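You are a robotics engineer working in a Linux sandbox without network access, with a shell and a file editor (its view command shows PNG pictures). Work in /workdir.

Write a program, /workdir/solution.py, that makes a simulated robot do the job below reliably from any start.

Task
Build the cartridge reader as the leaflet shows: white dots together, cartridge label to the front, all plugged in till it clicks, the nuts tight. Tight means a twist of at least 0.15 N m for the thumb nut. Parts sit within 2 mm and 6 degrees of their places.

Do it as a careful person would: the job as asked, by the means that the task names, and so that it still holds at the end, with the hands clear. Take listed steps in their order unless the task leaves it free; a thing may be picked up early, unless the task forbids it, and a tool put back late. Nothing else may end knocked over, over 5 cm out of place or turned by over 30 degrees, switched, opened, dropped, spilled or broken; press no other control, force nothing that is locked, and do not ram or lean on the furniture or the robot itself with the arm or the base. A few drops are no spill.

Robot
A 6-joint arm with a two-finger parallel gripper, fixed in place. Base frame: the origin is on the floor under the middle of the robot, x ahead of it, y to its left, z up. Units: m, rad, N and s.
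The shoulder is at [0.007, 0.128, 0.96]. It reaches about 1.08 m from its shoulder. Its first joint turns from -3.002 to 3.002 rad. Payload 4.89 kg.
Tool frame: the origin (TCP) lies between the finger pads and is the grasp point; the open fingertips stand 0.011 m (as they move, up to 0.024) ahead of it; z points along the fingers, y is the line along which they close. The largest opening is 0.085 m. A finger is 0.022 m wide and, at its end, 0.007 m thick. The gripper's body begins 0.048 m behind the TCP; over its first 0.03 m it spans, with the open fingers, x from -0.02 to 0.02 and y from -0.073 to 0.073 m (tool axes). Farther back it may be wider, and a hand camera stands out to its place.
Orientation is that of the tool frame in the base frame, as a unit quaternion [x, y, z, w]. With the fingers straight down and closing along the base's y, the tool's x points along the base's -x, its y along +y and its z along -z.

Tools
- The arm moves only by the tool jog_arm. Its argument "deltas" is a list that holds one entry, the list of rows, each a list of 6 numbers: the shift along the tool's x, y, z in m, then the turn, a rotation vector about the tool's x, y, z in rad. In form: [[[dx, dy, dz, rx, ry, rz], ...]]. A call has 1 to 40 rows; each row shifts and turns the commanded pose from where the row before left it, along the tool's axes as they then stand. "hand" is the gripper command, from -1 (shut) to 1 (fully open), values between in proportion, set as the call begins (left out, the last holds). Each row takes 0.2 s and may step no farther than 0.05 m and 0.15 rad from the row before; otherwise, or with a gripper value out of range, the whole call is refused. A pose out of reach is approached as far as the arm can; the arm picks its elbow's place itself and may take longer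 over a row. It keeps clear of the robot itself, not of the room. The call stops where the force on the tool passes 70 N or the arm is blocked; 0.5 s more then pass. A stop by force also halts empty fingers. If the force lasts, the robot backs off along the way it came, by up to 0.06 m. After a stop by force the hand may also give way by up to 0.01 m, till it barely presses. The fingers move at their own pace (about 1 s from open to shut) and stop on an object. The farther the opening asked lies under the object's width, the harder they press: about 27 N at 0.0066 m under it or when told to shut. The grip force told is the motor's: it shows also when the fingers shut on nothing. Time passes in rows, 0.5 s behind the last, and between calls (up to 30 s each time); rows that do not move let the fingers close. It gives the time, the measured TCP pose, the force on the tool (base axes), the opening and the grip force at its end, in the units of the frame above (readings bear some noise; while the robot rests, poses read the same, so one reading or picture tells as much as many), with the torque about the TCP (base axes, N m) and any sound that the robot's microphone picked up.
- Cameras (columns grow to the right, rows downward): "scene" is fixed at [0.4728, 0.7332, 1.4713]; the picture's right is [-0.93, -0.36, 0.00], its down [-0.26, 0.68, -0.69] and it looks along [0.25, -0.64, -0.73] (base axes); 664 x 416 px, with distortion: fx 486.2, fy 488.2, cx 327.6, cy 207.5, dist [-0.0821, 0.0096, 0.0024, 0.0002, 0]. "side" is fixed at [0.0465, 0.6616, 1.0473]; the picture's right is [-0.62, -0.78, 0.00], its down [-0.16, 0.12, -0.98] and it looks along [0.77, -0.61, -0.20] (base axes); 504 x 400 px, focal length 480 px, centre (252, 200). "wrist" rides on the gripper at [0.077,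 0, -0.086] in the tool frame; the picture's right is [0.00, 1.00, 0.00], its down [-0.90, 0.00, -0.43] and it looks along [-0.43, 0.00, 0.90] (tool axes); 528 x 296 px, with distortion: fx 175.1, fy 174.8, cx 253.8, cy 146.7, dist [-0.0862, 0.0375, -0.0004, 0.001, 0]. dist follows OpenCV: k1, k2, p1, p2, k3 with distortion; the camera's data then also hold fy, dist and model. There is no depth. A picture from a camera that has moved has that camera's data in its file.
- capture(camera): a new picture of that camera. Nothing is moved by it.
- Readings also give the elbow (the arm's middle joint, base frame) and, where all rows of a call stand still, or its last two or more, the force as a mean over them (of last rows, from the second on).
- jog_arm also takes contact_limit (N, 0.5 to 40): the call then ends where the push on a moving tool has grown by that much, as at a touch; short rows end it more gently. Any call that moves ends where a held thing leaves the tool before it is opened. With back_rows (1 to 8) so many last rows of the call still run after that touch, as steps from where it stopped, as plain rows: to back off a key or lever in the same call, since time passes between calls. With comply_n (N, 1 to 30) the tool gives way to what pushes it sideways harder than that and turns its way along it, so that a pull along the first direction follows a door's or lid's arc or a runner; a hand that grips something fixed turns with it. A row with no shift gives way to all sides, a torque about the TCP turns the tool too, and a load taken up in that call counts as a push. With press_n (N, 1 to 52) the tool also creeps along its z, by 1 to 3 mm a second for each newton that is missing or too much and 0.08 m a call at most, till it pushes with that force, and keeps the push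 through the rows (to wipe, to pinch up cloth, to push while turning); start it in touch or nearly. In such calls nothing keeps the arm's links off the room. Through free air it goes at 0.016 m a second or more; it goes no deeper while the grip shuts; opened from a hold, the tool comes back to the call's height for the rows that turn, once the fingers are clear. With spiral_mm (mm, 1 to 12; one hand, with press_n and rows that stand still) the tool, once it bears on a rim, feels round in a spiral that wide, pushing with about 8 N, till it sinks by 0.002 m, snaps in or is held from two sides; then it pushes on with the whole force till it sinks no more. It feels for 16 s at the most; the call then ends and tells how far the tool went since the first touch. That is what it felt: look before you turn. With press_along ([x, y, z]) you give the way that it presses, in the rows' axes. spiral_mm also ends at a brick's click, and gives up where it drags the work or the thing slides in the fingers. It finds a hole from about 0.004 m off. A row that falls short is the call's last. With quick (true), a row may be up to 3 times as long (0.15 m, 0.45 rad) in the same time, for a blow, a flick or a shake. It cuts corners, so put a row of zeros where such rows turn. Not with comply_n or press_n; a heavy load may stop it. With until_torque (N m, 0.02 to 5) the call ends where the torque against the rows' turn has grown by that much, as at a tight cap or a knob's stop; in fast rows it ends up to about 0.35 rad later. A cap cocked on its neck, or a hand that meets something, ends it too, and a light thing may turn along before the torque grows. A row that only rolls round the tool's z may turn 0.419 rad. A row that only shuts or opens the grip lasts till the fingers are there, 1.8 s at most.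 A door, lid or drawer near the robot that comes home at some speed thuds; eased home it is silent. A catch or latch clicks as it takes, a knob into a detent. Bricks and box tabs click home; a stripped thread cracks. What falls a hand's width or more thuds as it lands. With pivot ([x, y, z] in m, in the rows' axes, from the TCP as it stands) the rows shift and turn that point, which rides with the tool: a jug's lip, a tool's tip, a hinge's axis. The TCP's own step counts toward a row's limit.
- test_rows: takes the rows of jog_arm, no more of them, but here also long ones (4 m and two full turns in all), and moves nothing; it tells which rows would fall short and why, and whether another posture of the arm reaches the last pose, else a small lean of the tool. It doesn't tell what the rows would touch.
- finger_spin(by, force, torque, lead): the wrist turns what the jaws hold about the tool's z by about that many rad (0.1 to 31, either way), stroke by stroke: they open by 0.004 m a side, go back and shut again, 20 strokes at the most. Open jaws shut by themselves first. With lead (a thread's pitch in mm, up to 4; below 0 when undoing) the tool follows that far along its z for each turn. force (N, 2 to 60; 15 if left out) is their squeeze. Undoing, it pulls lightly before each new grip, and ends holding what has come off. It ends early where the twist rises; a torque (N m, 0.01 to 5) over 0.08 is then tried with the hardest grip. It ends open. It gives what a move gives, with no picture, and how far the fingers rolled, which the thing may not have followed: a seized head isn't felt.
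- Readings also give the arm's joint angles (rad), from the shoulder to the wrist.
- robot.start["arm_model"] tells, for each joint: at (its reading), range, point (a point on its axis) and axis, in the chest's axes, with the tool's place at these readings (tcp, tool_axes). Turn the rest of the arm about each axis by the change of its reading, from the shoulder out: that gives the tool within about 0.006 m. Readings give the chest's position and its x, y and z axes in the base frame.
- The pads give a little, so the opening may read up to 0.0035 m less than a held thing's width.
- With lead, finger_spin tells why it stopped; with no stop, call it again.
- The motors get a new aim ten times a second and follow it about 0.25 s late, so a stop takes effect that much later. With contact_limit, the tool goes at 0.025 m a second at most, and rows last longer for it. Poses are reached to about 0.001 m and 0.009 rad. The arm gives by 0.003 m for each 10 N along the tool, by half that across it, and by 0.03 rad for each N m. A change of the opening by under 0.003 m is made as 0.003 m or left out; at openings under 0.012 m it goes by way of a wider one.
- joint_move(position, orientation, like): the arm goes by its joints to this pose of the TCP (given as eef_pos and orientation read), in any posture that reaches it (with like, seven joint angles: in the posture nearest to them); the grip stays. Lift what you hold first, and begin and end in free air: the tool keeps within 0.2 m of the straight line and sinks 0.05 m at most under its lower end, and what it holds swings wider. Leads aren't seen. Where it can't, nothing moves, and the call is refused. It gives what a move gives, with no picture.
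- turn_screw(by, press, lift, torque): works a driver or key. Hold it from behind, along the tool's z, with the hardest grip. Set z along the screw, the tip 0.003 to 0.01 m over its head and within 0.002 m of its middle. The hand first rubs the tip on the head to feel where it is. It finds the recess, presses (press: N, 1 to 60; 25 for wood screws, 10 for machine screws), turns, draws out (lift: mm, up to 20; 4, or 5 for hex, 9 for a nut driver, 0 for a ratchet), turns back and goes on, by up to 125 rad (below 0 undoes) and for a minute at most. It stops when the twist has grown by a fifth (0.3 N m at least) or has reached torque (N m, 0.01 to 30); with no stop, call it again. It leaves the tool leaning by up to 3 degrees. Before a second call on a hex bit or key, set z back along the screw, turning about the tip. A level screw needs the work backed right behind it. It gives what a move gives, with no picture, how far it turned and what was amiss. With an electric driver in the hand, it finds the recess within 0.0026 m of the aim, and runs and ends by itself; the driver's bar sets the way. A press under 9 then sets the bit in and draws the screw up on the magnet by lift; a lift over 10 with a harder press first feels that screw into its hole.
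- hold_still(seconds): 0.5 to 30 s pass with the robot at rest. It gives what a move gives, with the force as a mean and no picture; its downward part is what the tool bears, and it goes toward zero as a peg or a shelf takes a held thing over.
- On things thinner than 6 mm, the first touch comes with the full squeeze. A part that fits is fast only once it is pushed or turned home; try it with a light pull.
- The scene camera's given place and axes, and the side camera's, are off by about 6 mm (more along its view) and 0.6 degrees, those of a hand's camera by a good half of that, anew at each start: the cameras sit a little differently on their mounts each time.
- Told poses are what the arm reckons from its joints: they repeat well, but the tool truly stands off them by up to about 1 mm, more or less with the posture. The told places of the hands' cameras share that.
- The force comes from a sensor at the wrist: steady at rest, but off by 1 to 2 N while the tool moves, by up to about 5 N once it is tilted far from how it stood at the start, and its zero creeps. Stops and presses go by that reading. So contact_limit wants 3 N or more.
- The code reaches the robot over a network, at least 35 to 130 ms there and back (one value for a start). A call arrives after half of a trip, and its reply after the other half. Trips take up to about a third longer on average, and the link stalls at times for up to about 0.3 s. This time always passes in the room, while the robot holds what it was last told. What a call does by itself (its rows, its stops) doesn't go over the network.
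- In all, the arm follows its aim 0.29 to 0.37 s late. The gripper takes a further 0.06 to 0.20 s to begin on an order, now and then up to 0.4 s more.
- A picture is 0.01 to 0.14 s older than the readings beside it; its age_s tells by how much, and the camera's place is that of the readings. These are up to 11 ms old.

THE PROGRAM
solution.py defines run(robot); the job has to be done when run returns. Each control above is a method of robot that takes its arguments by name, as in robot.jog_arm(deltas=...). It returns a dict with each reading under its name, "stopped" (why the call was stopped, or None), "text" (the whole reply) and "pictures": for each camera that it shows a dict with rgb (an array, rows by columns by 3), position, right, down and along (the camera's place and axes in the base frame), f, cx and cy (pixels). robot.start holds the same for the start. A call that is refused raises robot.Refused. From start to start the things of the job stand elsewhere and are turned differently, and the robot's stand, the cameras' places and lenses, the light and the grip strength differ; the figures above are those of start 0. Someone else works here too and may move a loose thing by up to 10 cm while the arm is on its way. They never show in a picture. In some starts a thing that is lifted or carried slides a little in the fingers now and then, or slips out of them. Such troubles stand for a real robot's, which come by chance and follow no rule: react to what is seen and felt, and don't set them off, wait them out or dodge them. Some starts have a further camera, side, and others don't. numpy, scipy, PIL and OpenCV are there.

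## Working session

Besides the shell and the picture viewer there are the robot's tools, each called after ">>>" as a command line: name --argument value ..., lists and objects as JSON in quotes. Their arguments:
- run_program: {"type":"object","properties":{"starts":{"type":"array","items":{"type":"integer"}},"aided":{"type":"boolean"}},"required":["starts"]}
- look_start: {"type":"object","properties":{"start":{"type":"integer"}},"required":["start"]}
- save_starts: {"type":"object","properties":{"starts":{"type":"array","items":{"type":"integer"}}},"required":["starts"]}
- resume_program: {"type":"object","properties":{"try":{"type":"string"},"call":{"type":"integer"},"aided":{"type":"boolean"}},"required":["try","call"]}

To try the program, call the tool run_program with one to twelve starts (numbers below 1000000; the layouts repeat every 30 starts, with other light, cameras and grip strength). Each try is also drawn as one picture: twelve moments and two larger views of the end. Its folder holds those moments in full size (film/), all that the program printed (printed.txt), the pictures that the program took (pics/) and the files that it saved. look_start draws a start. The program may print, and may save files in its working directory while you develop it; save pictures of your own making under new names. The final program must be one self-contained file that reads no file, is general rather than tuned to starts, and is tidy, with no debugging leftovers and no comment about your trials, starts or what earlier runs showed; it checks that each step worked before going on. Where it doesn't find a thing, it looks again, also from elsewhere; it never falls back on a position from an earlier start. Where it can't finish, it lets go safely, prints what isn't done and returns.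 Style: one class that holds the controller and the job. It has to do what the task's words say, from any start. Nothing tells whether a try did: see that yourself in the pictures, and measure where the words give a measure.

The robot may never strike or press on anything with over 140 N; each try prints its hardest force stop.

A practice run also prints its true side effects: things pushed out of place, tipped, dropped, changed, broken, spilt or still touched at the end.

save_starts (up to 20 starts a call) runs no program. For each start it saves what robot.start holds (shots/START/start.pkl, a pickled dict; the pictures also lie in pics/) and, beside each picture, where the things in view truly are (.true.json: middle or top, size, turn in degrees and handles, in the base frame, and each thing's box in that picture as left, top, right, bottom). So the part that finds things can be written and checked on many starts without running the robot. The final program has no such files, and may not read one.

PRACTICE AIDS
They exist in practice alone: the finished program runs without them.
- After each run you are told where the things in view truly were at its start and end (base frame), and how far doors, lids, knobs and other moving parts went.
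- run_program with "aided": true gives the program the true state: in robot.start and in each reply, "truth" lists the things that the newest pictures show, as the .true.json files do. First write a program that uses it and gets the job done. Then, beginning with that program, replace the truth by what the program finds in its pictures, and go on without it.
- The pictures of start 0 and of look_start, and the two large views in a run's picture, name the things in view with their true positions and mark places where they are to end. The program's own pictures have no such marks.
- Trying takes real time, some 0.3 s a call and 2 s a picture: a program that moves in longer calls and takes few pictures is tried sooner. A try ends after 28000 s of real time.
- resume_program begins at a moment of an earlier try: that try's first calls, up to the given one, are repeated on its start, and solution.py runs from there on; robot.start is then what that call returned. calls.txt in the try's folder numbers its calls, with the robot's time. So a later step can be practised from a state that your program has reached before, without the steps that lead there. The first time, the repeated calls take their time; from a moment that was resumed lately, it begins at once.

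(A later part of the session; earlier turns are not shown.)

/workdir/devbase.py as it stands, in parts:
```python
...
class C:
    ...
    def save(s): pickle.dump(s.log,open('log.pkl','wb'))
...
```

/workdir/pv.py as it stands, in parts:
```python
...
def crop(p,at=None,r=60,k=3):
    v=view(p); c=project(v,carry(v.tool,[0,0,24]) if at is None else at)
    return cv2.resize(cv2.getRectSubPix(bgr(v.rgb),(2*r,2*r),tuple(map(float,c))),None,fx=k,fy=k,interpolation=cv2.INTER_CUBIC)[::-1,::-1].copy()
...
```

>>> run_program --starts '[125,126,127,128,129,130,131,132,133,134,135,136]' --aided false

```text
start 125: the program ran to its end; ended at 1743 s after 780 calls; force stops 0; side effects: none; picture: runs/041_start125/film.png
truly, at the start (base frame, m): spacer middle [0.616, 0.251, 0.745], turned 76.0 degrees; spacer middle [0.692, 0.079, 0.749], turned -76.0 degrees; spacer middle [0.754, -0.031, 0.749], turned -146.0 degrees; spacer middle [0.617, 0.086, 0.745], turned 0.0 degrees; reader board middle [0.881, 0.29, 0.768], turned -177.0 degrees; clear cover middle [0.862, -0.104, 0.761], turned 92.0 degrees; memory chip middle [0.744, 0.276, 0.748], turned 24.0 degrees; memory chip middle [0.648, 0.159, 0.748], turned -51.0 degrees; controller module middle [0.752, 0.35, 0.751], turned 119.0 degrees; display module middle [0.622, 0.336, 0.75], turned -4.0 degrees; thumb nut middle [0.716, -0.046, 0.75], turned -81.0 degrees; thumb nut middle [0.735, -0.109, 0.75], turned -90.0 degrees; thumb nut middle [0.675, -0.054, 0.75], turned -90.0 degrees; thumb nut middle [0.665, -0.115, 0.75], turned -170.0 degrees; menu knob middle [0.656, -0.194, 0.751], turned -163.0 degrees; game cartridge middle [0.735, -0.176, 0.773], turned -90.0 degrees
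truly, at the end (base frame, m): spacer middle [0.837, 0.011, 0.759], turned 82.0 degrees; spacer middle [0.838, 0.161, 0.759], turned -73.0 degrees; spacer middle [0.734, 0.161, 0.759], turned -141.0 degrees; spacer middle [0.733, 0.011, 0.759], turned 11.0 degrees; reader board middle [0.786, 0.086, 0.784], turned -90.0 degrees; clear cover middle [0.786, 0.086, 0.782], turned -90.0 degrees; memory chip middle [0.758, 0.128, 0.77], turned -90.0 degrees; memory chip middle [0.794, 0.128, 0.77], turned -90.0 degrees; controller module middle [0.794, 0.076, 0.775], turned -90.0 degrees; display module middle [0.756, 0.076, 0.774], turned -90.0 degrees; thumb nut middle [0.837, 0.011, 0.796], turned -124.0 degrees; thumb nut middle [0.837, 0.161, 0.796], turned -102.0 degrees; thumb nut middle [0.733, 0.161, 0.796], turned -126.0 degrees; thumb nut middle [0.733, 0.011, 0.796], turned 154.0 degrees; menu knob middle [0.774, 0.036, 0.8], turned -164.0 degrees; game cartridge middle [0.826, 0.086, 0.798], turned -90.0 degrees
Another try at the spacer: it slipped out of the fingers.
Another try at the display: it slipped out of the fingers.
The cartridge reader is built.

start 126: the program ran to its end; ended at 1716 s after 781 calls; force stops 0; side effects: none; picture: runs/041_start126/film.png
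truly, at the start (base frame, m): spacer middle [0.794, 0.25, 0.749], turned -64.0 degrees; spacer middle [0.609, 0.073, 0.749], turned 31.0 degrees; spacer middle [0.59, 0.112, 0.749], turned -59.0 degrees; spacer middle [0.615, 0.191, 0.749], turned -36.0 degrees; reader board middle [0.807, 0.344, 0.769], turned -176.0 degrees; clear cover middle [0.813, -0.122, 0.761], turned 75.0 degrees; memory chip middle [0.697, 0.248, 0.748], turned -41.0 degrees; memory chip middle [0.603, 0.256, 0.748], turned 85.0 degrees; controller module middle [0.685, 0.311, 0.751], turned -90.0 degrees; display module middle [0.578, 0.312, 0.748], turned 73.0 degrees; thumb nut middle [0.685, -0.054, 0.75], turned -90.0 degrees; thumb nut middle [0.685, -0.109, 0.75], turned -90.0 degrees; thumb nut middle [0.643, -0.064, 0.75], turned 134.0 degrees; thumb nut middle [0.625, -0.109, 0.75], turned -90.0 degrees; menu knob middle [0.613, -0.202, 0.751], turned 151.0 degrees; game cartridge middle [0.685, -0.176, 0.773], turned -90.0 degrees
truly, at the end (base frame, m): spacer middle [0.788, 0.161, 0.759], turned -146.0 degrees; spacer middle [0.684, 0.16, 0.759], turned 18.0 degrees; spacer middle [0.789, 0.011, 0.759], turned -64.0 degrees; spacer middle [0.685, 0.01, 0.759], turned -28.0 degrees; reader board middle [0.737, 0.085, 0.784], turned -90.0 degrees; clear cover middle [0.737, 0.085, 0.782], turned -90.0 degrees; memory chip middle [0.709, 0.127, 0.77], turned -90.0 degrees; memory chip middle [0.745, 0.127, 0.77], turned -89.0 degrees; controller module middle [0.745, 0.075, 0.774], turned -90.0 degrees; display module middle [0.707, 0.075, 0.774], turned -90.0 degrees; thumb nut middle [0.685, 0.01, 0.796], turned -123.0 degrees; thumb nut middle [0.684, 0.16, 0.796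], turned -115.0 degrees; thumb nut middle [0.788, 0.161, 0.796], turned 96.0 degrees; thumb nut middle [0.789, 0.011, 0.796], turned 102.0 degrees; menu knob middle [0.725, 0.035, 0.8], turned 148.0 degrees; game cartridge middle [0.777, 0.086, 0.798], turned -90.0 degrees
Another try at the chip: the grip missed it.
Another try at the nut: it slipped out of the fingers.
The cartridge reader is built.

start 127: the program ran to its end; ended at 1737 s after 763 calls; force stops 0; side effects: none; picture: runs/041_start127/film.png
truly, at the start (base frame, m): spacer middle [0.556, 0.042, 0.749], turned -160.0 degrees; spacer middle [0.517, 0.151, 0.745], turned -89.0 degrees; spacer middle [0.666, -0.026, 0.749], turned -166.0 degrees; spacer middle [0.516, 0.225, 0.746], turned 98.0 degrees; reader board middle [0.761, 0.371, 0.771], turned -93.0 degrees; clear cover middle [0.75, -0.079, 0.761], turned -90.0 degrees; memory chip middle [0.653, 0.251, 0.748], turned 18.0 degrees; memory chip middle [0.534, -0.012, 0.748], turned 89.0 degrees; controller module middle [0.635, 0.361, 0.751], turned -90.0 degrees; display module middle [0.522, 0.36, 0.75], turned -9.0 degrees; thumb nut middle [0.65, 0.015, 0.75], turned -37.0 degrees; thumb nut middle [0.635, -0.059, 0.75], turned -90.0 degrees; thumb nut middle [0.575, -0.004, 0.75], turned -90.0 degrees; thumb nut middle [0.575, -0.059, 0.75], turned -90.0 degrees; menu knob middle [0.528, -0.22, 0.747], turned 50.0 degrees; game cartridge middle [0.635, -0.126, 0.773], turned -90.0 degrees
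truly, at the end (base frame, m): spacer middle [0.635, 0.211, 0.759], turned -81.0 degrees; spacer middle [0.634, 0.061, 0.759], turned -76.0 degrees; reader board middle [0.687, 0.136, 0.784], turned -90.0 degrees; clear cover middle [0.687, 0.136, 0.782], turned -90.0 degrees; memory chip middle [0.659, 0.178, 0.77], turned -90.0 degrees; memory chip middle [0.695, 0.178, 0.77], turned -90.0 degrees; controller module middle [0.695, 0.125, 0.774], turned -90.0 degrees; display module middle [0.657, 0.126, 0.774], turned -90.0 degrees; thumb nut middle [0.739, 0.211, 0.796], turned -16.0 degrees; thumb nut middle [0.634, 0.061, 0.796], turned -153.0 degrees; thumb nut middle [0.635, 0.211, 0.796], turned -124.0 degrees; thumb nut middle [0.738, 0.061, 0.796], turned -127.0 degrees; menu knob middle [0.675, 0.086, 0.8], turned 55.0 degrees; game cartridge middle [0.727, 0.136, 0.798], turned -90.0 degrees; reader base middle [0.686, 0.136, 0.772], turned -90.0 degrees; reader kit mat middle [0.676, 0.136, 0.746], turned -90.0 degrees
Another try at the nut: it slipped out of the fingers.
The cartridge reader is built.

start 128: the program ran to its end; ended at 1553 s after 665 calls; force stops 0; side effects: none; picture: runs/041_start128/film.png
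truly, at the start (base frame, m): spacer middle [0.583, 0.178, 0.749], turned 121.0 degrees; spacer middle [0.631, 0.301, 0.749], turned -5.0 degrees; spacer middle [0.586, 0.086, 0.749], turned 23.0 degrees; spacer middle [0.648, 0.088, 0.749], turned -110.0 degrees; reader board middle [0.8, 0.401, 0.771], turned -90.0 degrees; clear cover middle [0.832, -0.025, 0.761], turned -69.0 degrees; memory chip middle [0.712, 0.353, 0.748], turned 97.0 degrees; memory chip middle [0.62, 0.166, 0.749], turned 107.0 degrees; controller module middle [0.567, 0.42, 0.749], turned -161.0 degrees; display module middle [0.704, 0.496, 0.75], turned -113.0 degrees; thumb nut middle [0.685, 0.046, 0.75], turned -90.0 degrees; thumb nut middle [0.685, -0.009, 0.75], turned -90.0 degrees; thumb nut middle [0.625, 0.046, 0.75], turned -90.0 degrees; thumb nut middle [0.625, -0.009, 0.75], turned -90.0 degrees; menu knob middle [0.635, -0.175, 0.747], turned 42.0 degrees; game cartridge middle [0.685, -0.076, 0.773], turned -90.0 degrees
truly, at the end (base frame, m): reader board middle [0.736, 0.186, 0.784], turned -90.0 degrees; clear cover middle [0.736, 0.186, 0.782], turned -90.0 degrees; memory chip middle [0.708, 0.228, 0.77], turned -90.0 degrees; memory chip middle [0.744, 0.228, 0.77], turned -90.0 degrees; controller module middle [0.744, 0.176, 0.774], turned -90.0 degrees; display module middle [0.706, 0.176, 0.774], turned -90.0 degrees; thumb nut middle [0.787, 0.111, 0.796], turned -113.0 degrees; thumb nut middle [0.788, 0.261, 0.796], turned -101.0 degrees; thumb nut middle [0.684, 0.261, 0.796], turned -118.0 degrees; thumb nut middle [0.683, 0.111, 0.796], turned -126.0 degrees; menu knob middle [0.724, 0.136, 0.8], turned 42.0 degrees; game cartridge middle [0.776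, 0.186, 0.798], turned -90.0 degrees; reader base middle [0.735, 0.186, 0.772], turned -90.0 degrees; reader kit mat middle [0.725, 0.186, 0.746], turned -90.0 degrees; cartridge reader leaflet middle [1.048, 0.217, 0.873], turned -88.0 degrees
The cartridge reader is built.

start 129: the program ran to its end; ended at 1628 s after 730 calls; force stops 0; side effects: none; picture: runs/041_start129/film.png
truly, at the start (base frame, m): spacer middle [0.722, 0.254, 0.749], turned -12.0 degrees; spacer middle [0.698, 0.107, 0.749], turned 103.0 degrees; spacer middle [0.665, 0.244, 0.745], turned -140.0 degrees; spacer middle [0.683, -0.004, 0.749], turned -83.0 degrees; reader board middle [0.927, 0.28, 0.768], turned 168.0 degrees; clear cover middle [0.92, -0.132, 0.761], turned -36.0 degrees; memory chip middle [0.779, 0.262, 0.748], turned -177.0 degrees; memory chip middle [0.665, 0.125, 0.746], turned 99.0 degrees; controller module middle [0.698, 0.3, 0.751], turned 41.0 degrees; display module middle [0.667, 0.404, 0.748], turned 32.0 degrees; thumb nut middle [0.785, -0.054, 0.75], turned -90.0 degrees; thumb nut middle [0.785, -0.109, 0.75], turned -90.0 degrees; thumb nut middle [0.725, -0.054, 0.75], turned -90.0 degrees; thumb nut middle [0.738, -0.107, 0.75], turned 28.0 degrees; menu knob middle [0.743, -0.256, 0.747], turned -97.0 degrees; game cartridge middle [0.785, -0.176, 0.773], turned -90.0 degrees
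truly, at the end (base frame, m): spacer middle [0.785, 0.161, 0.759], turned -9.0 degrees; spacer middle [0.888, 0.161, 0.759], turned 104.0 degrees; spacer middle [0.785, 0.011, 0.759], turned -158.0 degrees; spacer middle [0.889, 0.011, 0.759], turned -81.0 degrees; reader board middle [0.837, 0.086, 0.784], turned -90.0 degrees; clear cover middle [0.837, 0.086, 0.782], turned -90.0 degrees; memory chip middle [0.845, 0.128, 0.77], turned -90.0 degrees; memory chip middle [0.809, 0.128, 0.77], turned -90.0 degrees; controller module middle [0.845, 0.075, 0.774], turned -90.0 degrees; display module middle [0.807, 0.076, 0.774], turned -90.0 degrees; thumb nut middle [0.889, 0.011, 0.796], turned -120.0 degrees; thumb nut middle [0.784, 0.161, 0.796], turned -100.0 degrees; thumb nut middle [0.785, 0.011, 0.796], turned -118.0 degrees; thumb nut middle [0.888, 0.161, 0.796], turned -17.0 degrees; menu knob middle [0.825, 0.036, 0.8], turned -98.0 degrees; game cartridge middle [0.877, 0.086, 0.798], turned -89.0 degrees
Another try at the nut: the grip missed it.
The cartridge reader is built.

start 130: the program ran to its end; ended at 1593 s after 661 calls; force stops 0; side effects: none; picture: runs/041_start130/film.png
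truly, at the start (base frame, m): spacer middle [0.539, 0.075, 0.749], turned -119.0 degrees; spacer middle [0.531, 0.02, 0.749], turned -104.0 degrees; spacer middle [0.533, 0.181, 0.749], turned 76.0 degrees; spacer middle [0.592, 0.24, 0.749], turned -10.0 degrees; reader board middle [0.796, 0.329, 0.771], turned 90.0 degrees; clear cover middle [0.758, -0.065, 0.761], turned 75.0 degrees; memory chip middle [0.635, 0.286, 0.748], turned -90.0 degrees; memory chip middle [0.539, 0.235, 0.748], turned -40.0 degrees; controller module middle [0.526, 0.377, 0.751], turned -45.0 degrees; display module middle [0.607, 0.351, 0.75], turned 139.0 degrees; thumb nut middle [0.635, -0.004, 0.75], turned -90.0 degrees; thumb nut middle [0.635, -0.059, 0.75], turned -90.0 degrees; thumb nut middle [0.575, -0.004, 0.75], turned -90.0 degrees; thumb nut middle [0.571, -0.046, 0.75], turned -171.0 degrees; menu knob middle [0.73, -0.231, 0.747], turned -44.0 degrees; game cartridge middle [0.635, -0.126, 0.773], turned -90.0 degrees
truly, at the end (base frame, m): spacer middle [0.738, 0.211, 0.759], turned -120.0 degrees; spacer middle [0.634, 0.062, 0.759], turned -103.0 degrees; spacer middle [0.634, 0.212, 0.759], turned 78.0 degrees; spacer middle [0.738, 0.061, 0.759], turned -13.0 degrees; reader board middle [0.686, 0.136, 0.784], turned -90.0 degrees; clear cover middle [0.686, 0.136, 0.782], turned -90.0 degrees; memory chip middle [0.694, 0.178, 0.77], turned -90.0 degrees; memory chip middle [0.658, 0.178, 0.77], turned -90.0 degrees; controller module middle [0.694, 0.125, 0.774], turned -90.0 degrees; display module middle [0.656, 0.126, 0.774], turned -90.0 degrees; thumb nut middle [0.738, 0.211, 0.796], turned -136.0 degrees; thumb nut middle [0.634, 0.211,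 0.796], turned -99.0 degrees; thumb nut middle [0.737, 0.061, 0.796], turned -120.0 degrees; thumb nut middle [0.633, 0.061, 0.796], turned 141.0 degrees; menu knob middle [0.674, 0.086, 0.8], turned -43.0 degrees; game cartridge middle [0.726, 0.136, 0.798], turned -90.0 degrees
Another try at the controller: it slipped out of the fingers.
The cartridge reader is built.

start 131: the program ran to its end; ended at 1604 s after 687 calls; force stops 0; side effects: none; picture: runs/041_start131/film.png
truly, at the start (base frame, m): spacer middle [0.516, 0.292, 0.745], turned -141.0 degrees; spacer middle [0.531, 0.079, 0.749], turned 30.0 degrees; spacer middle [0.527, 0.114, 0.749], turned 111.0 degrees; spacer middle [0.579, 0.31, 0.749], turned 81.0 degrees; reader board middle [0.75, 0.351, 0.771], turned -90.0 degrees; clear cover middle [0.777, -0.08, 0.759], turned 167.0 degrees; memory chip middle [0.635, 0.286, 0.748], turned -90.0 degrees; memory chip middle [0.571, 0.164, 0.749], turned -35.0 degrees; controller module middle [0.651, 0.429, 0.751], turned -41.0 degrees; display module middle [0.542, 0.368, 0.75], turned 66.0 degrees; thumb nut middle [0.617, -0.008, 0.75], turned 20.0 degrees; thumb nut middle [0.635, -0.059, 0.75], turned -90.0 degrees; thumb nut middle [0.575, -0.004, 0.75], turned -90.0 degrees; thumb nut middle [0.558, -0.04, 0.75], turned 103.0 degrees; menu knob middle [0.588, -0.123, 0.751], turned 86.0 degrees; game cartridge middle [0.635, -0.126, 0.773], turned -90.0 degrees
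truly, at the end (base frame, m): spacer middle [0.634, 0.06, 0.759], turned -129.0 degrees; spacer middle [0.738, 0.211, 0.759], turned 18.0 degrees; spacer middle [0.738, 0.06, 0.759], turned 109.0 degrees; reader board middle [0.686, 0.136, 0.784], turned -90.0 degrees; clear cover middle [0.686, 0.136, 0.782], turned -90.0 degrees; memory chip middle [0.658, 0.178, 0.77], turned -90.0 degrees; memory chip middle [0.694, 0.178, 0.77], turned -90.0 degrees; controller module middle [0.694, 0.125, 0.775], turned -89.0 degrees; display module middle [0.656, 0.125, 0.774], turned -90.0 degrees; thumb nut middle [0.737, 0.211, 0.796], turned -22.0 degrees; thumb nut middle [0.737, 0.061, 0.796], turned -100.0 degrees; thumb nut middle [0.633, 0.211, 0.796], turned -130.0 degrees; thumb nut middle [0.633, 0.061, 0.796], turned 33.0 degrees; menu knob middle [0.674, 0.086, 0.8], turned 89.0 degrees; game cartridge middle [0.726, 0.136, 0.798], turned -90.0 degrees; reader base middle [0.685, 0.136, 0.772], turned -90.0 degrees
The cartridge reader is built.

start 132: the program ran to its end; ended at 1595 s after 675 calls; force stops 0; side effects: none; picture: runs/041_start132/film.png
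truly, at the start (base frame, m): spacer middle [0.562, 0.121, 0.749], turned 134.0 degrees; spacer middle [0.535, 0.183, 0.749], turned -165.0 degrees; spacer middle [0.593, 0.137, 0.749], turned -74.0 degrees; spacer middle [0.538, 0.228, 0.749], turned 52.0 degrees; reader board middle [0.75, 0.251, 0.771], turned -90.0 degrees; clear cover middle [0.75, -0.179, 0.761], turned -90.0 degrees; memory chip middle [0.627, 0.181, 0.748], turned 158.0 degrees; memory chip middle [0.575, 0.186, 0.748], turned 90.0 degrees; controller module middle [0.567, 0.329, 0.751], turned 169.0 degrees; display module middle [0.611, 0.265, 0.75], turned -135.0 degrees; thumb nut middle [0.635, -0.104, 0.75], turned -90.0 degrees; thumb nut middle [0.635, -0.159, 0.75], turned -90.0 degrees; thumb nut middle [0.575, -0.104, 0.75], turned -90.0 degrees; thumb nut middle [0.575, -0.159, 0.75], turned -90.0 degrees; menu knob middle [0.668, -0.294, 0.749], turned -12.0 degrees; game cartridge middle [0.635, -0.226, 0.773], turned -90.0 degrees
truly, at the end (base frame, m): spacer middle [0.634, 0.111, 0.759], turned 154.0 degrees; spacer middle [0.634, -0.039, 0.759], turned -154.0 degrees; spacer middle [0.738, -0.039, 0.759], turned -70.0 degrees; spacer middle [0.738, 0.111, 0.759], turned 35.0 degrees; reader board middle [0.686, 0.036, 0.784], turned -90.0 degrees; clear cover middle [0.686, 0.036, 0.782], turned -90.0 degrees; memory chip middle [0.658, 0.078, 0.77], turned -90.0 degrees; memory chip middle [0.694, 0.078, 0.77], turned -90.0 degrees; controller module middle [0.694, 0.026, 0.774], turned -90.0 degrees; display module middle [0.656, 0.026, 0.774], turned -90.0 degrees; thumb nut middle [0.738, -0.039, 0.796], turned -123.0 degrees; thumb nut middle [0.738, 0.111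, 0.796], turned -108.0 degrees; thumb nut middle [0.634, 0.111, 0.796], turned -123.0 degrees; thumb nut middle [0.634, -0.039, 0.796], turned -133.0 degrees; menu knob middle [0.674, -0.014, 0.8], turned 32.0 degrees; game cartridge middle [0.726, 0.036, 0.798], turned -90.0 degrees
Another try at the cover: the fingers met something.
The cartridge reader is built.

start 133: the program ran to its end; ended at 1524 s after 617 calls; force stops 0; side effects: none; picture: runs/041_start133/film.png
truly, at the start (base frame, m): spacer middle [0.661, 0.03, 0.749], turned 119.0 degrees; spacer middle [0.633, -0.123, 0.749], turned -65.0 degrees; spacer middle [0.628, -0.013, 0.749], turned -7.0 degrees; spacer middle [0.694, 0.027, 0.749], turned 41.0 degrees; reader board middle [0.85, 0.251, 0.771], turned -90.0 degrees; clear cover middle [0.86, -0.189, 0.761], turned -72.0 degrees; memory chip middle [0.75, 0.178, 0.748], turned 51.0 degrees; memory chip middle [0.638, 0.095, 0.748], turned -22.0 degrees; controller module middle [0.735, 0.261, 0.751], turned -90.0 degrees; display module middle [0.659, 0.254, 0.75], turned -65.0 degrees; thumb nut middle [0.735, -0.104, 0.75], turned -90.0 degrees; thumb nut middle [0.721, -0.172, 0.75], turned 158.0 degrees; thumb nut middle [0.693, -0.105, 0.75], turned -128.0 degrees; thumb nut middle [0.675, -0.159, 0.75], turned -90.0 degrees; menu knob middle [0.676, -0.272, 0.751], turned 75.0 degrees; game cartridge middle [0.735, -0.226, 0.773], turned -90.0 degrees
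truly, at the end (base frame, m): reader board middle [0.786, 0.035, 0.784], turned -90.0 degrees; clear cover middle [0.786, 0.035, 0.782], turned -90.0 degrees; memory chip middle [0.794, 0.077, 0.77], turned -90.0 degrees; memory chip middle [0.758, 0.077, 0.77], turned -90.0 degrees; controller module middle [0.794, 0.025, 0.774], turned -90.0 degrees; display module middle [0.756, 0.025, 0.774], turned -90.0 degrees; thumb nut middle [0.733, -0.04, 0.796], turned -129.0 degrees; thumb nut middle [0.838, 0.11, 0.796], turned 124.0 degrees; thumb nut middle [0.734, 0.11, 0.796], turned -175.0 degrees; thumb nut middle [0.837, -0.04, 0.796], turned 167.0 degrees; menu knob middle [0.774, -0.015, 0.8], turned 70.0 degrees; game cartridge middle [0.826, 0.035, 0.798], turned -90.0 degrees; reader base middle [0.785, 0.035, 0.772], turned -90.0 degrees; reader kit mat middle [0.775, 0.036, 0.746], turned -90.0 degrees; cartridge reader leaflet middle [1.116, 0.033, 0.873], turned -106.0 degrees
The cartridge reader is built.

start 134: the program ran to its end; ended at 1565 s after 659 calls; force stops 0; side effects: none; picture: runs/041_start134/film.png
truly, at the start (base frame, m): spacer middle [0.59, 0.168, 0.749], turned 102.0 degrees; spacer middle [0.59, 0.059, 0.749], turned -150.0 degrees; spacer middle [0.595, -0.021, 0.749], turned 106.0 degrees; spacer middle [0.581, 0.009, 0.749], turned 100.0 degrees; reader board middle [0.804, 0.277, 0.768], turned -5.0 degrees; clear cover middle [0.8, -0.179, 0.761], turned -90.0 degrees; memory chip middle [0.685, 0.186, 0.748], turned -90.0 degrees; memory chip middle [0.587, 0.203, 0.748], turned -11.0 degrees; controller module middle [0.571, 0.285, 0.748], turned -76.0 degrees; display module middle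 [0.603, 0.352, 0.748], turned -179.0 degrees; thumb nut middle [0.685, -0.104, 0.75], turned -90.0 degrees; thumb nut middle [0.685, -0.159, 0.75], turned -90.0 degrees; thumb nut middle [0.625, -0.104, 0.75], turned -90.0 degrees; thumb nut middle [0.623, -0.142, 0.75], turned -168.0 degrees; menu knob middle [0.619, -0.294, 0.747], turned 29.0 degrees; game cartridge middle [0.685, -0.226, 0.773], turned -90.0 degrees
truly, at the end (base frame, m): spacer middle [0.789, -0.038, 0.759], turned 116.0 degrees; spacer middle [0.684, 0.112, 0.759], turned -143.0 degrees; spacer middle [0.788, 0.112, 0.759], turned 98.0 degrees; spacer middle [0.685, -0.038, 0.759], turned 100.0 degrees; reader board middle [0.737, 0.037, 0.784], turned -90.0 degrees; clear cover middle [0.737, 0.037, 0.782], turned -90.0 degrees; memory chip middle [0.745, 0.079, 0.77], turned -90.0 degrees; memory chip middle [0.709, 0.079, 0.77], turned -90.0 degrees; controller module middle [0.745, 0.026, 0.774], turned -90.0 degrees; display module middle [0.707, 0.026, 0.774], turned -90.0 degrees; thumb nut middle [0.789, -0.038, 0.796], turned -128.0 degrees; thumb nut middle [0.788, 0.112, 0.796], turned -108.0 degrees; thumb nut middle [0.684, 0.111, 0.796], turned -135.0 degrees; thumb nut middle [0.685, -0.039, 0.796], turned 151.0 degrees; menu knob middle [0.725, -0.013, 0.8], turned 29.0 degrees; game cartridge middle [0.777, 0.037, 0.798], turned -90.0 degrees
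The cartridge reader is built.

start 135: the program ran to its end; ended at 1490 s after 608 calls; force stops 0; side effects: none; picture: runs/041_start135/film.png
truly, at the start (base frame, m): spacer middle [0.611, -0.021, 0.749], turned 0.0 degrees; spacer middle [0.532, -0.071, 0.749], turned 42.0 degrees; spacer middle [0.543, 0.111, 0.749], turned -147.0 degrees; spacer middle [0.586, 0.143, 0.749], turned -158.0 degrees; reader board middle [0.75, 0.301, 0.771], turned -90.0 degrees; clear cover middle [0.75, -0.129, 0.761], turned -90.0 degrees; memory chip middle [0.635, 0.236, 0.748], turned -90.0 degrees; memory chip middle [0.528, 0.007, 0.748], turned -151.0 degrees; controller module middle [0.635, 0.311, 0.751], turned -90.0 degrees; display module middle [0.531, 0.358, 0.75], turned 138.0 degrees; thumb nut middle [0.635, -0.054, 0.75], turned -90.0 degrees; thumb nut middle [0.635, -0.109, 0.75], turned -90.0 degrees; thumb nut middle [0.575, -0.054, 0.75], turned -90.0 degrees; thumb nut middle [0.588, -0.108, 0.75], turned -3.0 degrees; menu knob middle [0.598, -0.267, 0.747], turned 177.0 degrees; game cartridge middle [0.635, -0.176, 0.773], turned -90.0 degrees
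truly, at the end (base frame, m): spacer middle [0.634, 0.011, 0.759], turned -17.0 degrees; spacer middle [0.738, 0.011, 0.759], turned 44.0 degrees; spacer middle [0.738, 0.161, 0.759], turned -158.0 degrees; spacer middle [0.634, 0.161, 0.759], turned -123.0 degrees; reader board middle [0.686, 0.086, 0.784], turned -90.0 degrees; clear cover middle [0.686, 0.086, 0.782], turned -90.0 degrees; memory chip middle [0.694, 0.128, 0.77], turned -90.0 degrees; memory chip middle [0.658, 0.128, 0.77], turned -90.0 degrees; controller module middle [0.694, 0.075, 0.774], turned -90.0 degrees; display module middle [0.656, 0.076, 0.774], turned -90.0 degrees; thumb nut middle [0.737, 0.011, 0.796], turned -121.0 degrees; thumb nut middle [0.737, 0.161, 0.796], turned -103.0 degrees; thumb nut middle [0.633, 0.161, 0.796], turned -127.0 degrees; thumb nut middle [0.633, 0.011, 0.796], turned -43.0 degrees; menu knob middle [0.674, 0.036, 0.8], turned -177.0 degrees; game cartridge middle [0.726, 0.086, 0.798], turned -90.0 degrees
The cartridge reader is built.

start 136: the program ran to its end; ended at 1515 s after 653 calls; force stops 0; side effects: none; picture: runs/041_start136/film.png
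truly, at the start (base frame, m): spacer middle [0.604, 0.172, 0.749], turned -138.0 degrees; spacer middle [0.638, 0.01, 0.749], turned 143.0 degrees; spacer middle [0.571, 0.047, 0.747], turned 71.0 degrees; spacer middle [0.584, -0.015, 0.749], turned -57.0 degrees; reader board middle [0.8, 0.301, 0.771], turned -90.0 degrees; clear cover middle [0.8, -0.129, 0.761], turned -90.0 degrees; memory chip middle [0.67, 0.234, 0.748], turned -99.0 degrees; memory chip middle [0.591, 0.262, 0.748], turned -31.0 degrees; controller module middle [0.711, 0.305, 0.751], turned -86.0 degrees; display module middle [0.589, 0.395, 0.75], turned -66.0 degrees; thumb nut middle [0.685, -0.054, 0.75], turned -90.0 degrees; thumb nut middle [0.685, -0.109, 0.75], turned -90.0 degrees; thumb nut middle [0.64, -0.038, 0.75], turned -34.0 degrees; thumb nut middle [0.638, -0.109, 0.75], turned -159.0 degrees; menu knob middle [0.688, -0.243, 0.749], turned -112.0 degrees; game cartridge middle [0.685, -0.176, 0.773], turned -90.0 degrees
truly, at the end (base frame, m): spacer middle [0.788, 0.162, 0.759], turned -134.0 degrees; spacer middle [0.789, 0.011, 0.759], turned 44.0 degrees; reader board middle [0.737, 0.086, 0.784], turned -90.0 degrees; clear cover middle [0.737, 0.086, 0.782], turned -90.0 degrees; memory chip middle [0.744, 0.128, 0.77], turned -90.0 degrees; memory chip middle [0.708, 0.128, 0.77], turned -90.0 degrees; controller module middle [0.745, 0.076, 0.775], turned -90.0 degrees; display module middle [0.707, 0.076, 0.774], turned -90.0 degrees; thumb nut middle [0.788, 0.011, 0.796], turned -123.0 degrees; thumb nut middle [0.684, 0.161, 0.796], turned -107.0 degrees; thumb nut middle [0.788, 0.161, 0.796], turned -81.0 degrees; thumb nut middle [0.684, 0.011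, 0.796], turned 168.0 degrees; menu knob middle [0.725, 0.036, 0.8], turned -52.0 degrees; game cartridge middle [0.777, 0.086, 0.798], turned -90.0 degrees; reader base middle [0.736, 0.086, 0.772], turned -90.0 degrees; reader kit mat middle [0.726, 0.086, 0.746], turned -90.0 degrees
The cartridge reader is built.
```

```bash
cd /workdir; ls runs/041_start125 runs/041_start125/film | head -40
```

```text
runs/041_start125:
calls.txt
film
film.png
pics
printed.txt
solution.py

runs/041_start125/film:
00_0s.png
01_52s.png
02_98s.png
03_144s.png
04_231s.png
05_359s.png
06_550s.png
07_716s.png
08_914s.png
09_1120s.png
10_1424s.png
11_1743s.png
```

View /workdir/runs/041_start125/film.png

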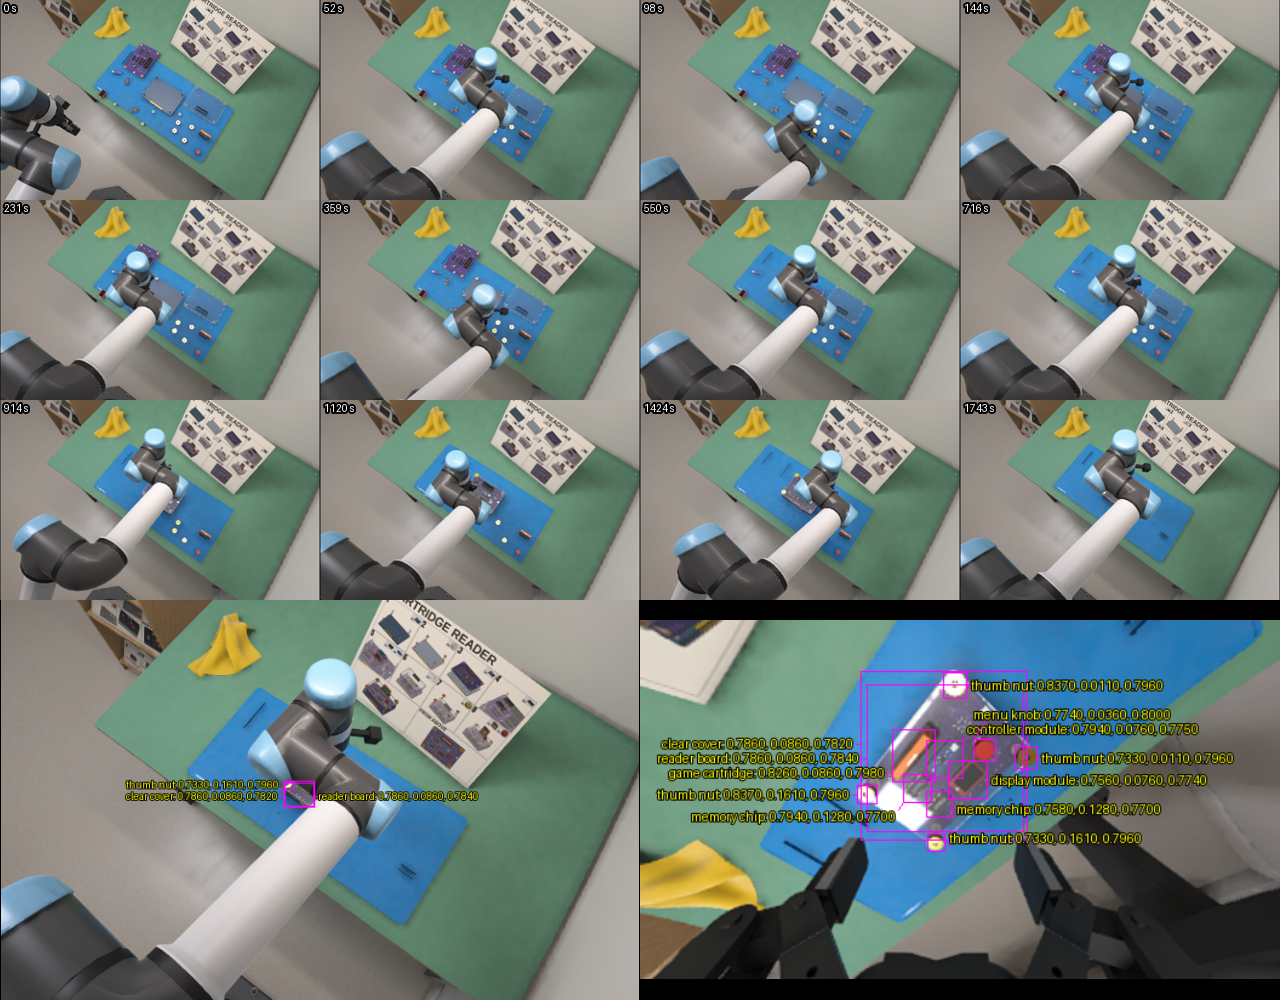

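```bash
cd /workdir && head -5 runs/041_start125/calls.txt | cut -c1-300; grep -n "finger_spin" runs/041_start125/calls.txt | cut -c1-400; grep -c . runs/041_start125/calls.txt; ls runs/041_start125/pics | tail -6
python - <<'P'
from PIL import Image
import glob
ims=[]
for s in range(125,137):
    f=sorted(glob.glob(f'runs/041_start{s}/pics/*wrist*.png'))
    ims.append([Image.open(x).convert('RGB') for x in f[-4:]])
W,H=260,220
m=Image.new('RGB',(W*6,H*4))
for i,v in enumerate(ims):
    for j,k in enumerate((0,2)):
        im=v[k].crop((254-130,10,254+130,230))
        m.paste(im,((i%3*2+j)*W,(i//3)*H))
m.save('v/end041.png')
P
```

```text
1 1.9 s jog_arm
2 2.9 s joint_move
3 3.0 s capture
4 3.1 s capture
5 5.9 s jog_arm
593:593 913.7 s finger_spin
594:594 977.4 s finger_spin
595:595 1014.3 s finger_spin
627:627 1120.2 s finger_spin
628:628 1182.8 s finger_spin
629:629 1219.0 s finger_spin
661:661 1325.8 s finger_spin
662:662 1388.2 s finger_spin
663:663 1424.2 s finger_spin
695:695 1531.5 s finger_spin
696:696 1594.3 s finger_spin
697:697 1630.0 s finger_spin
780
840_wrist.json
840_wrist.png
842_wrist.json
842_wrist.png
844_wrist.json
844_wrist.png
```

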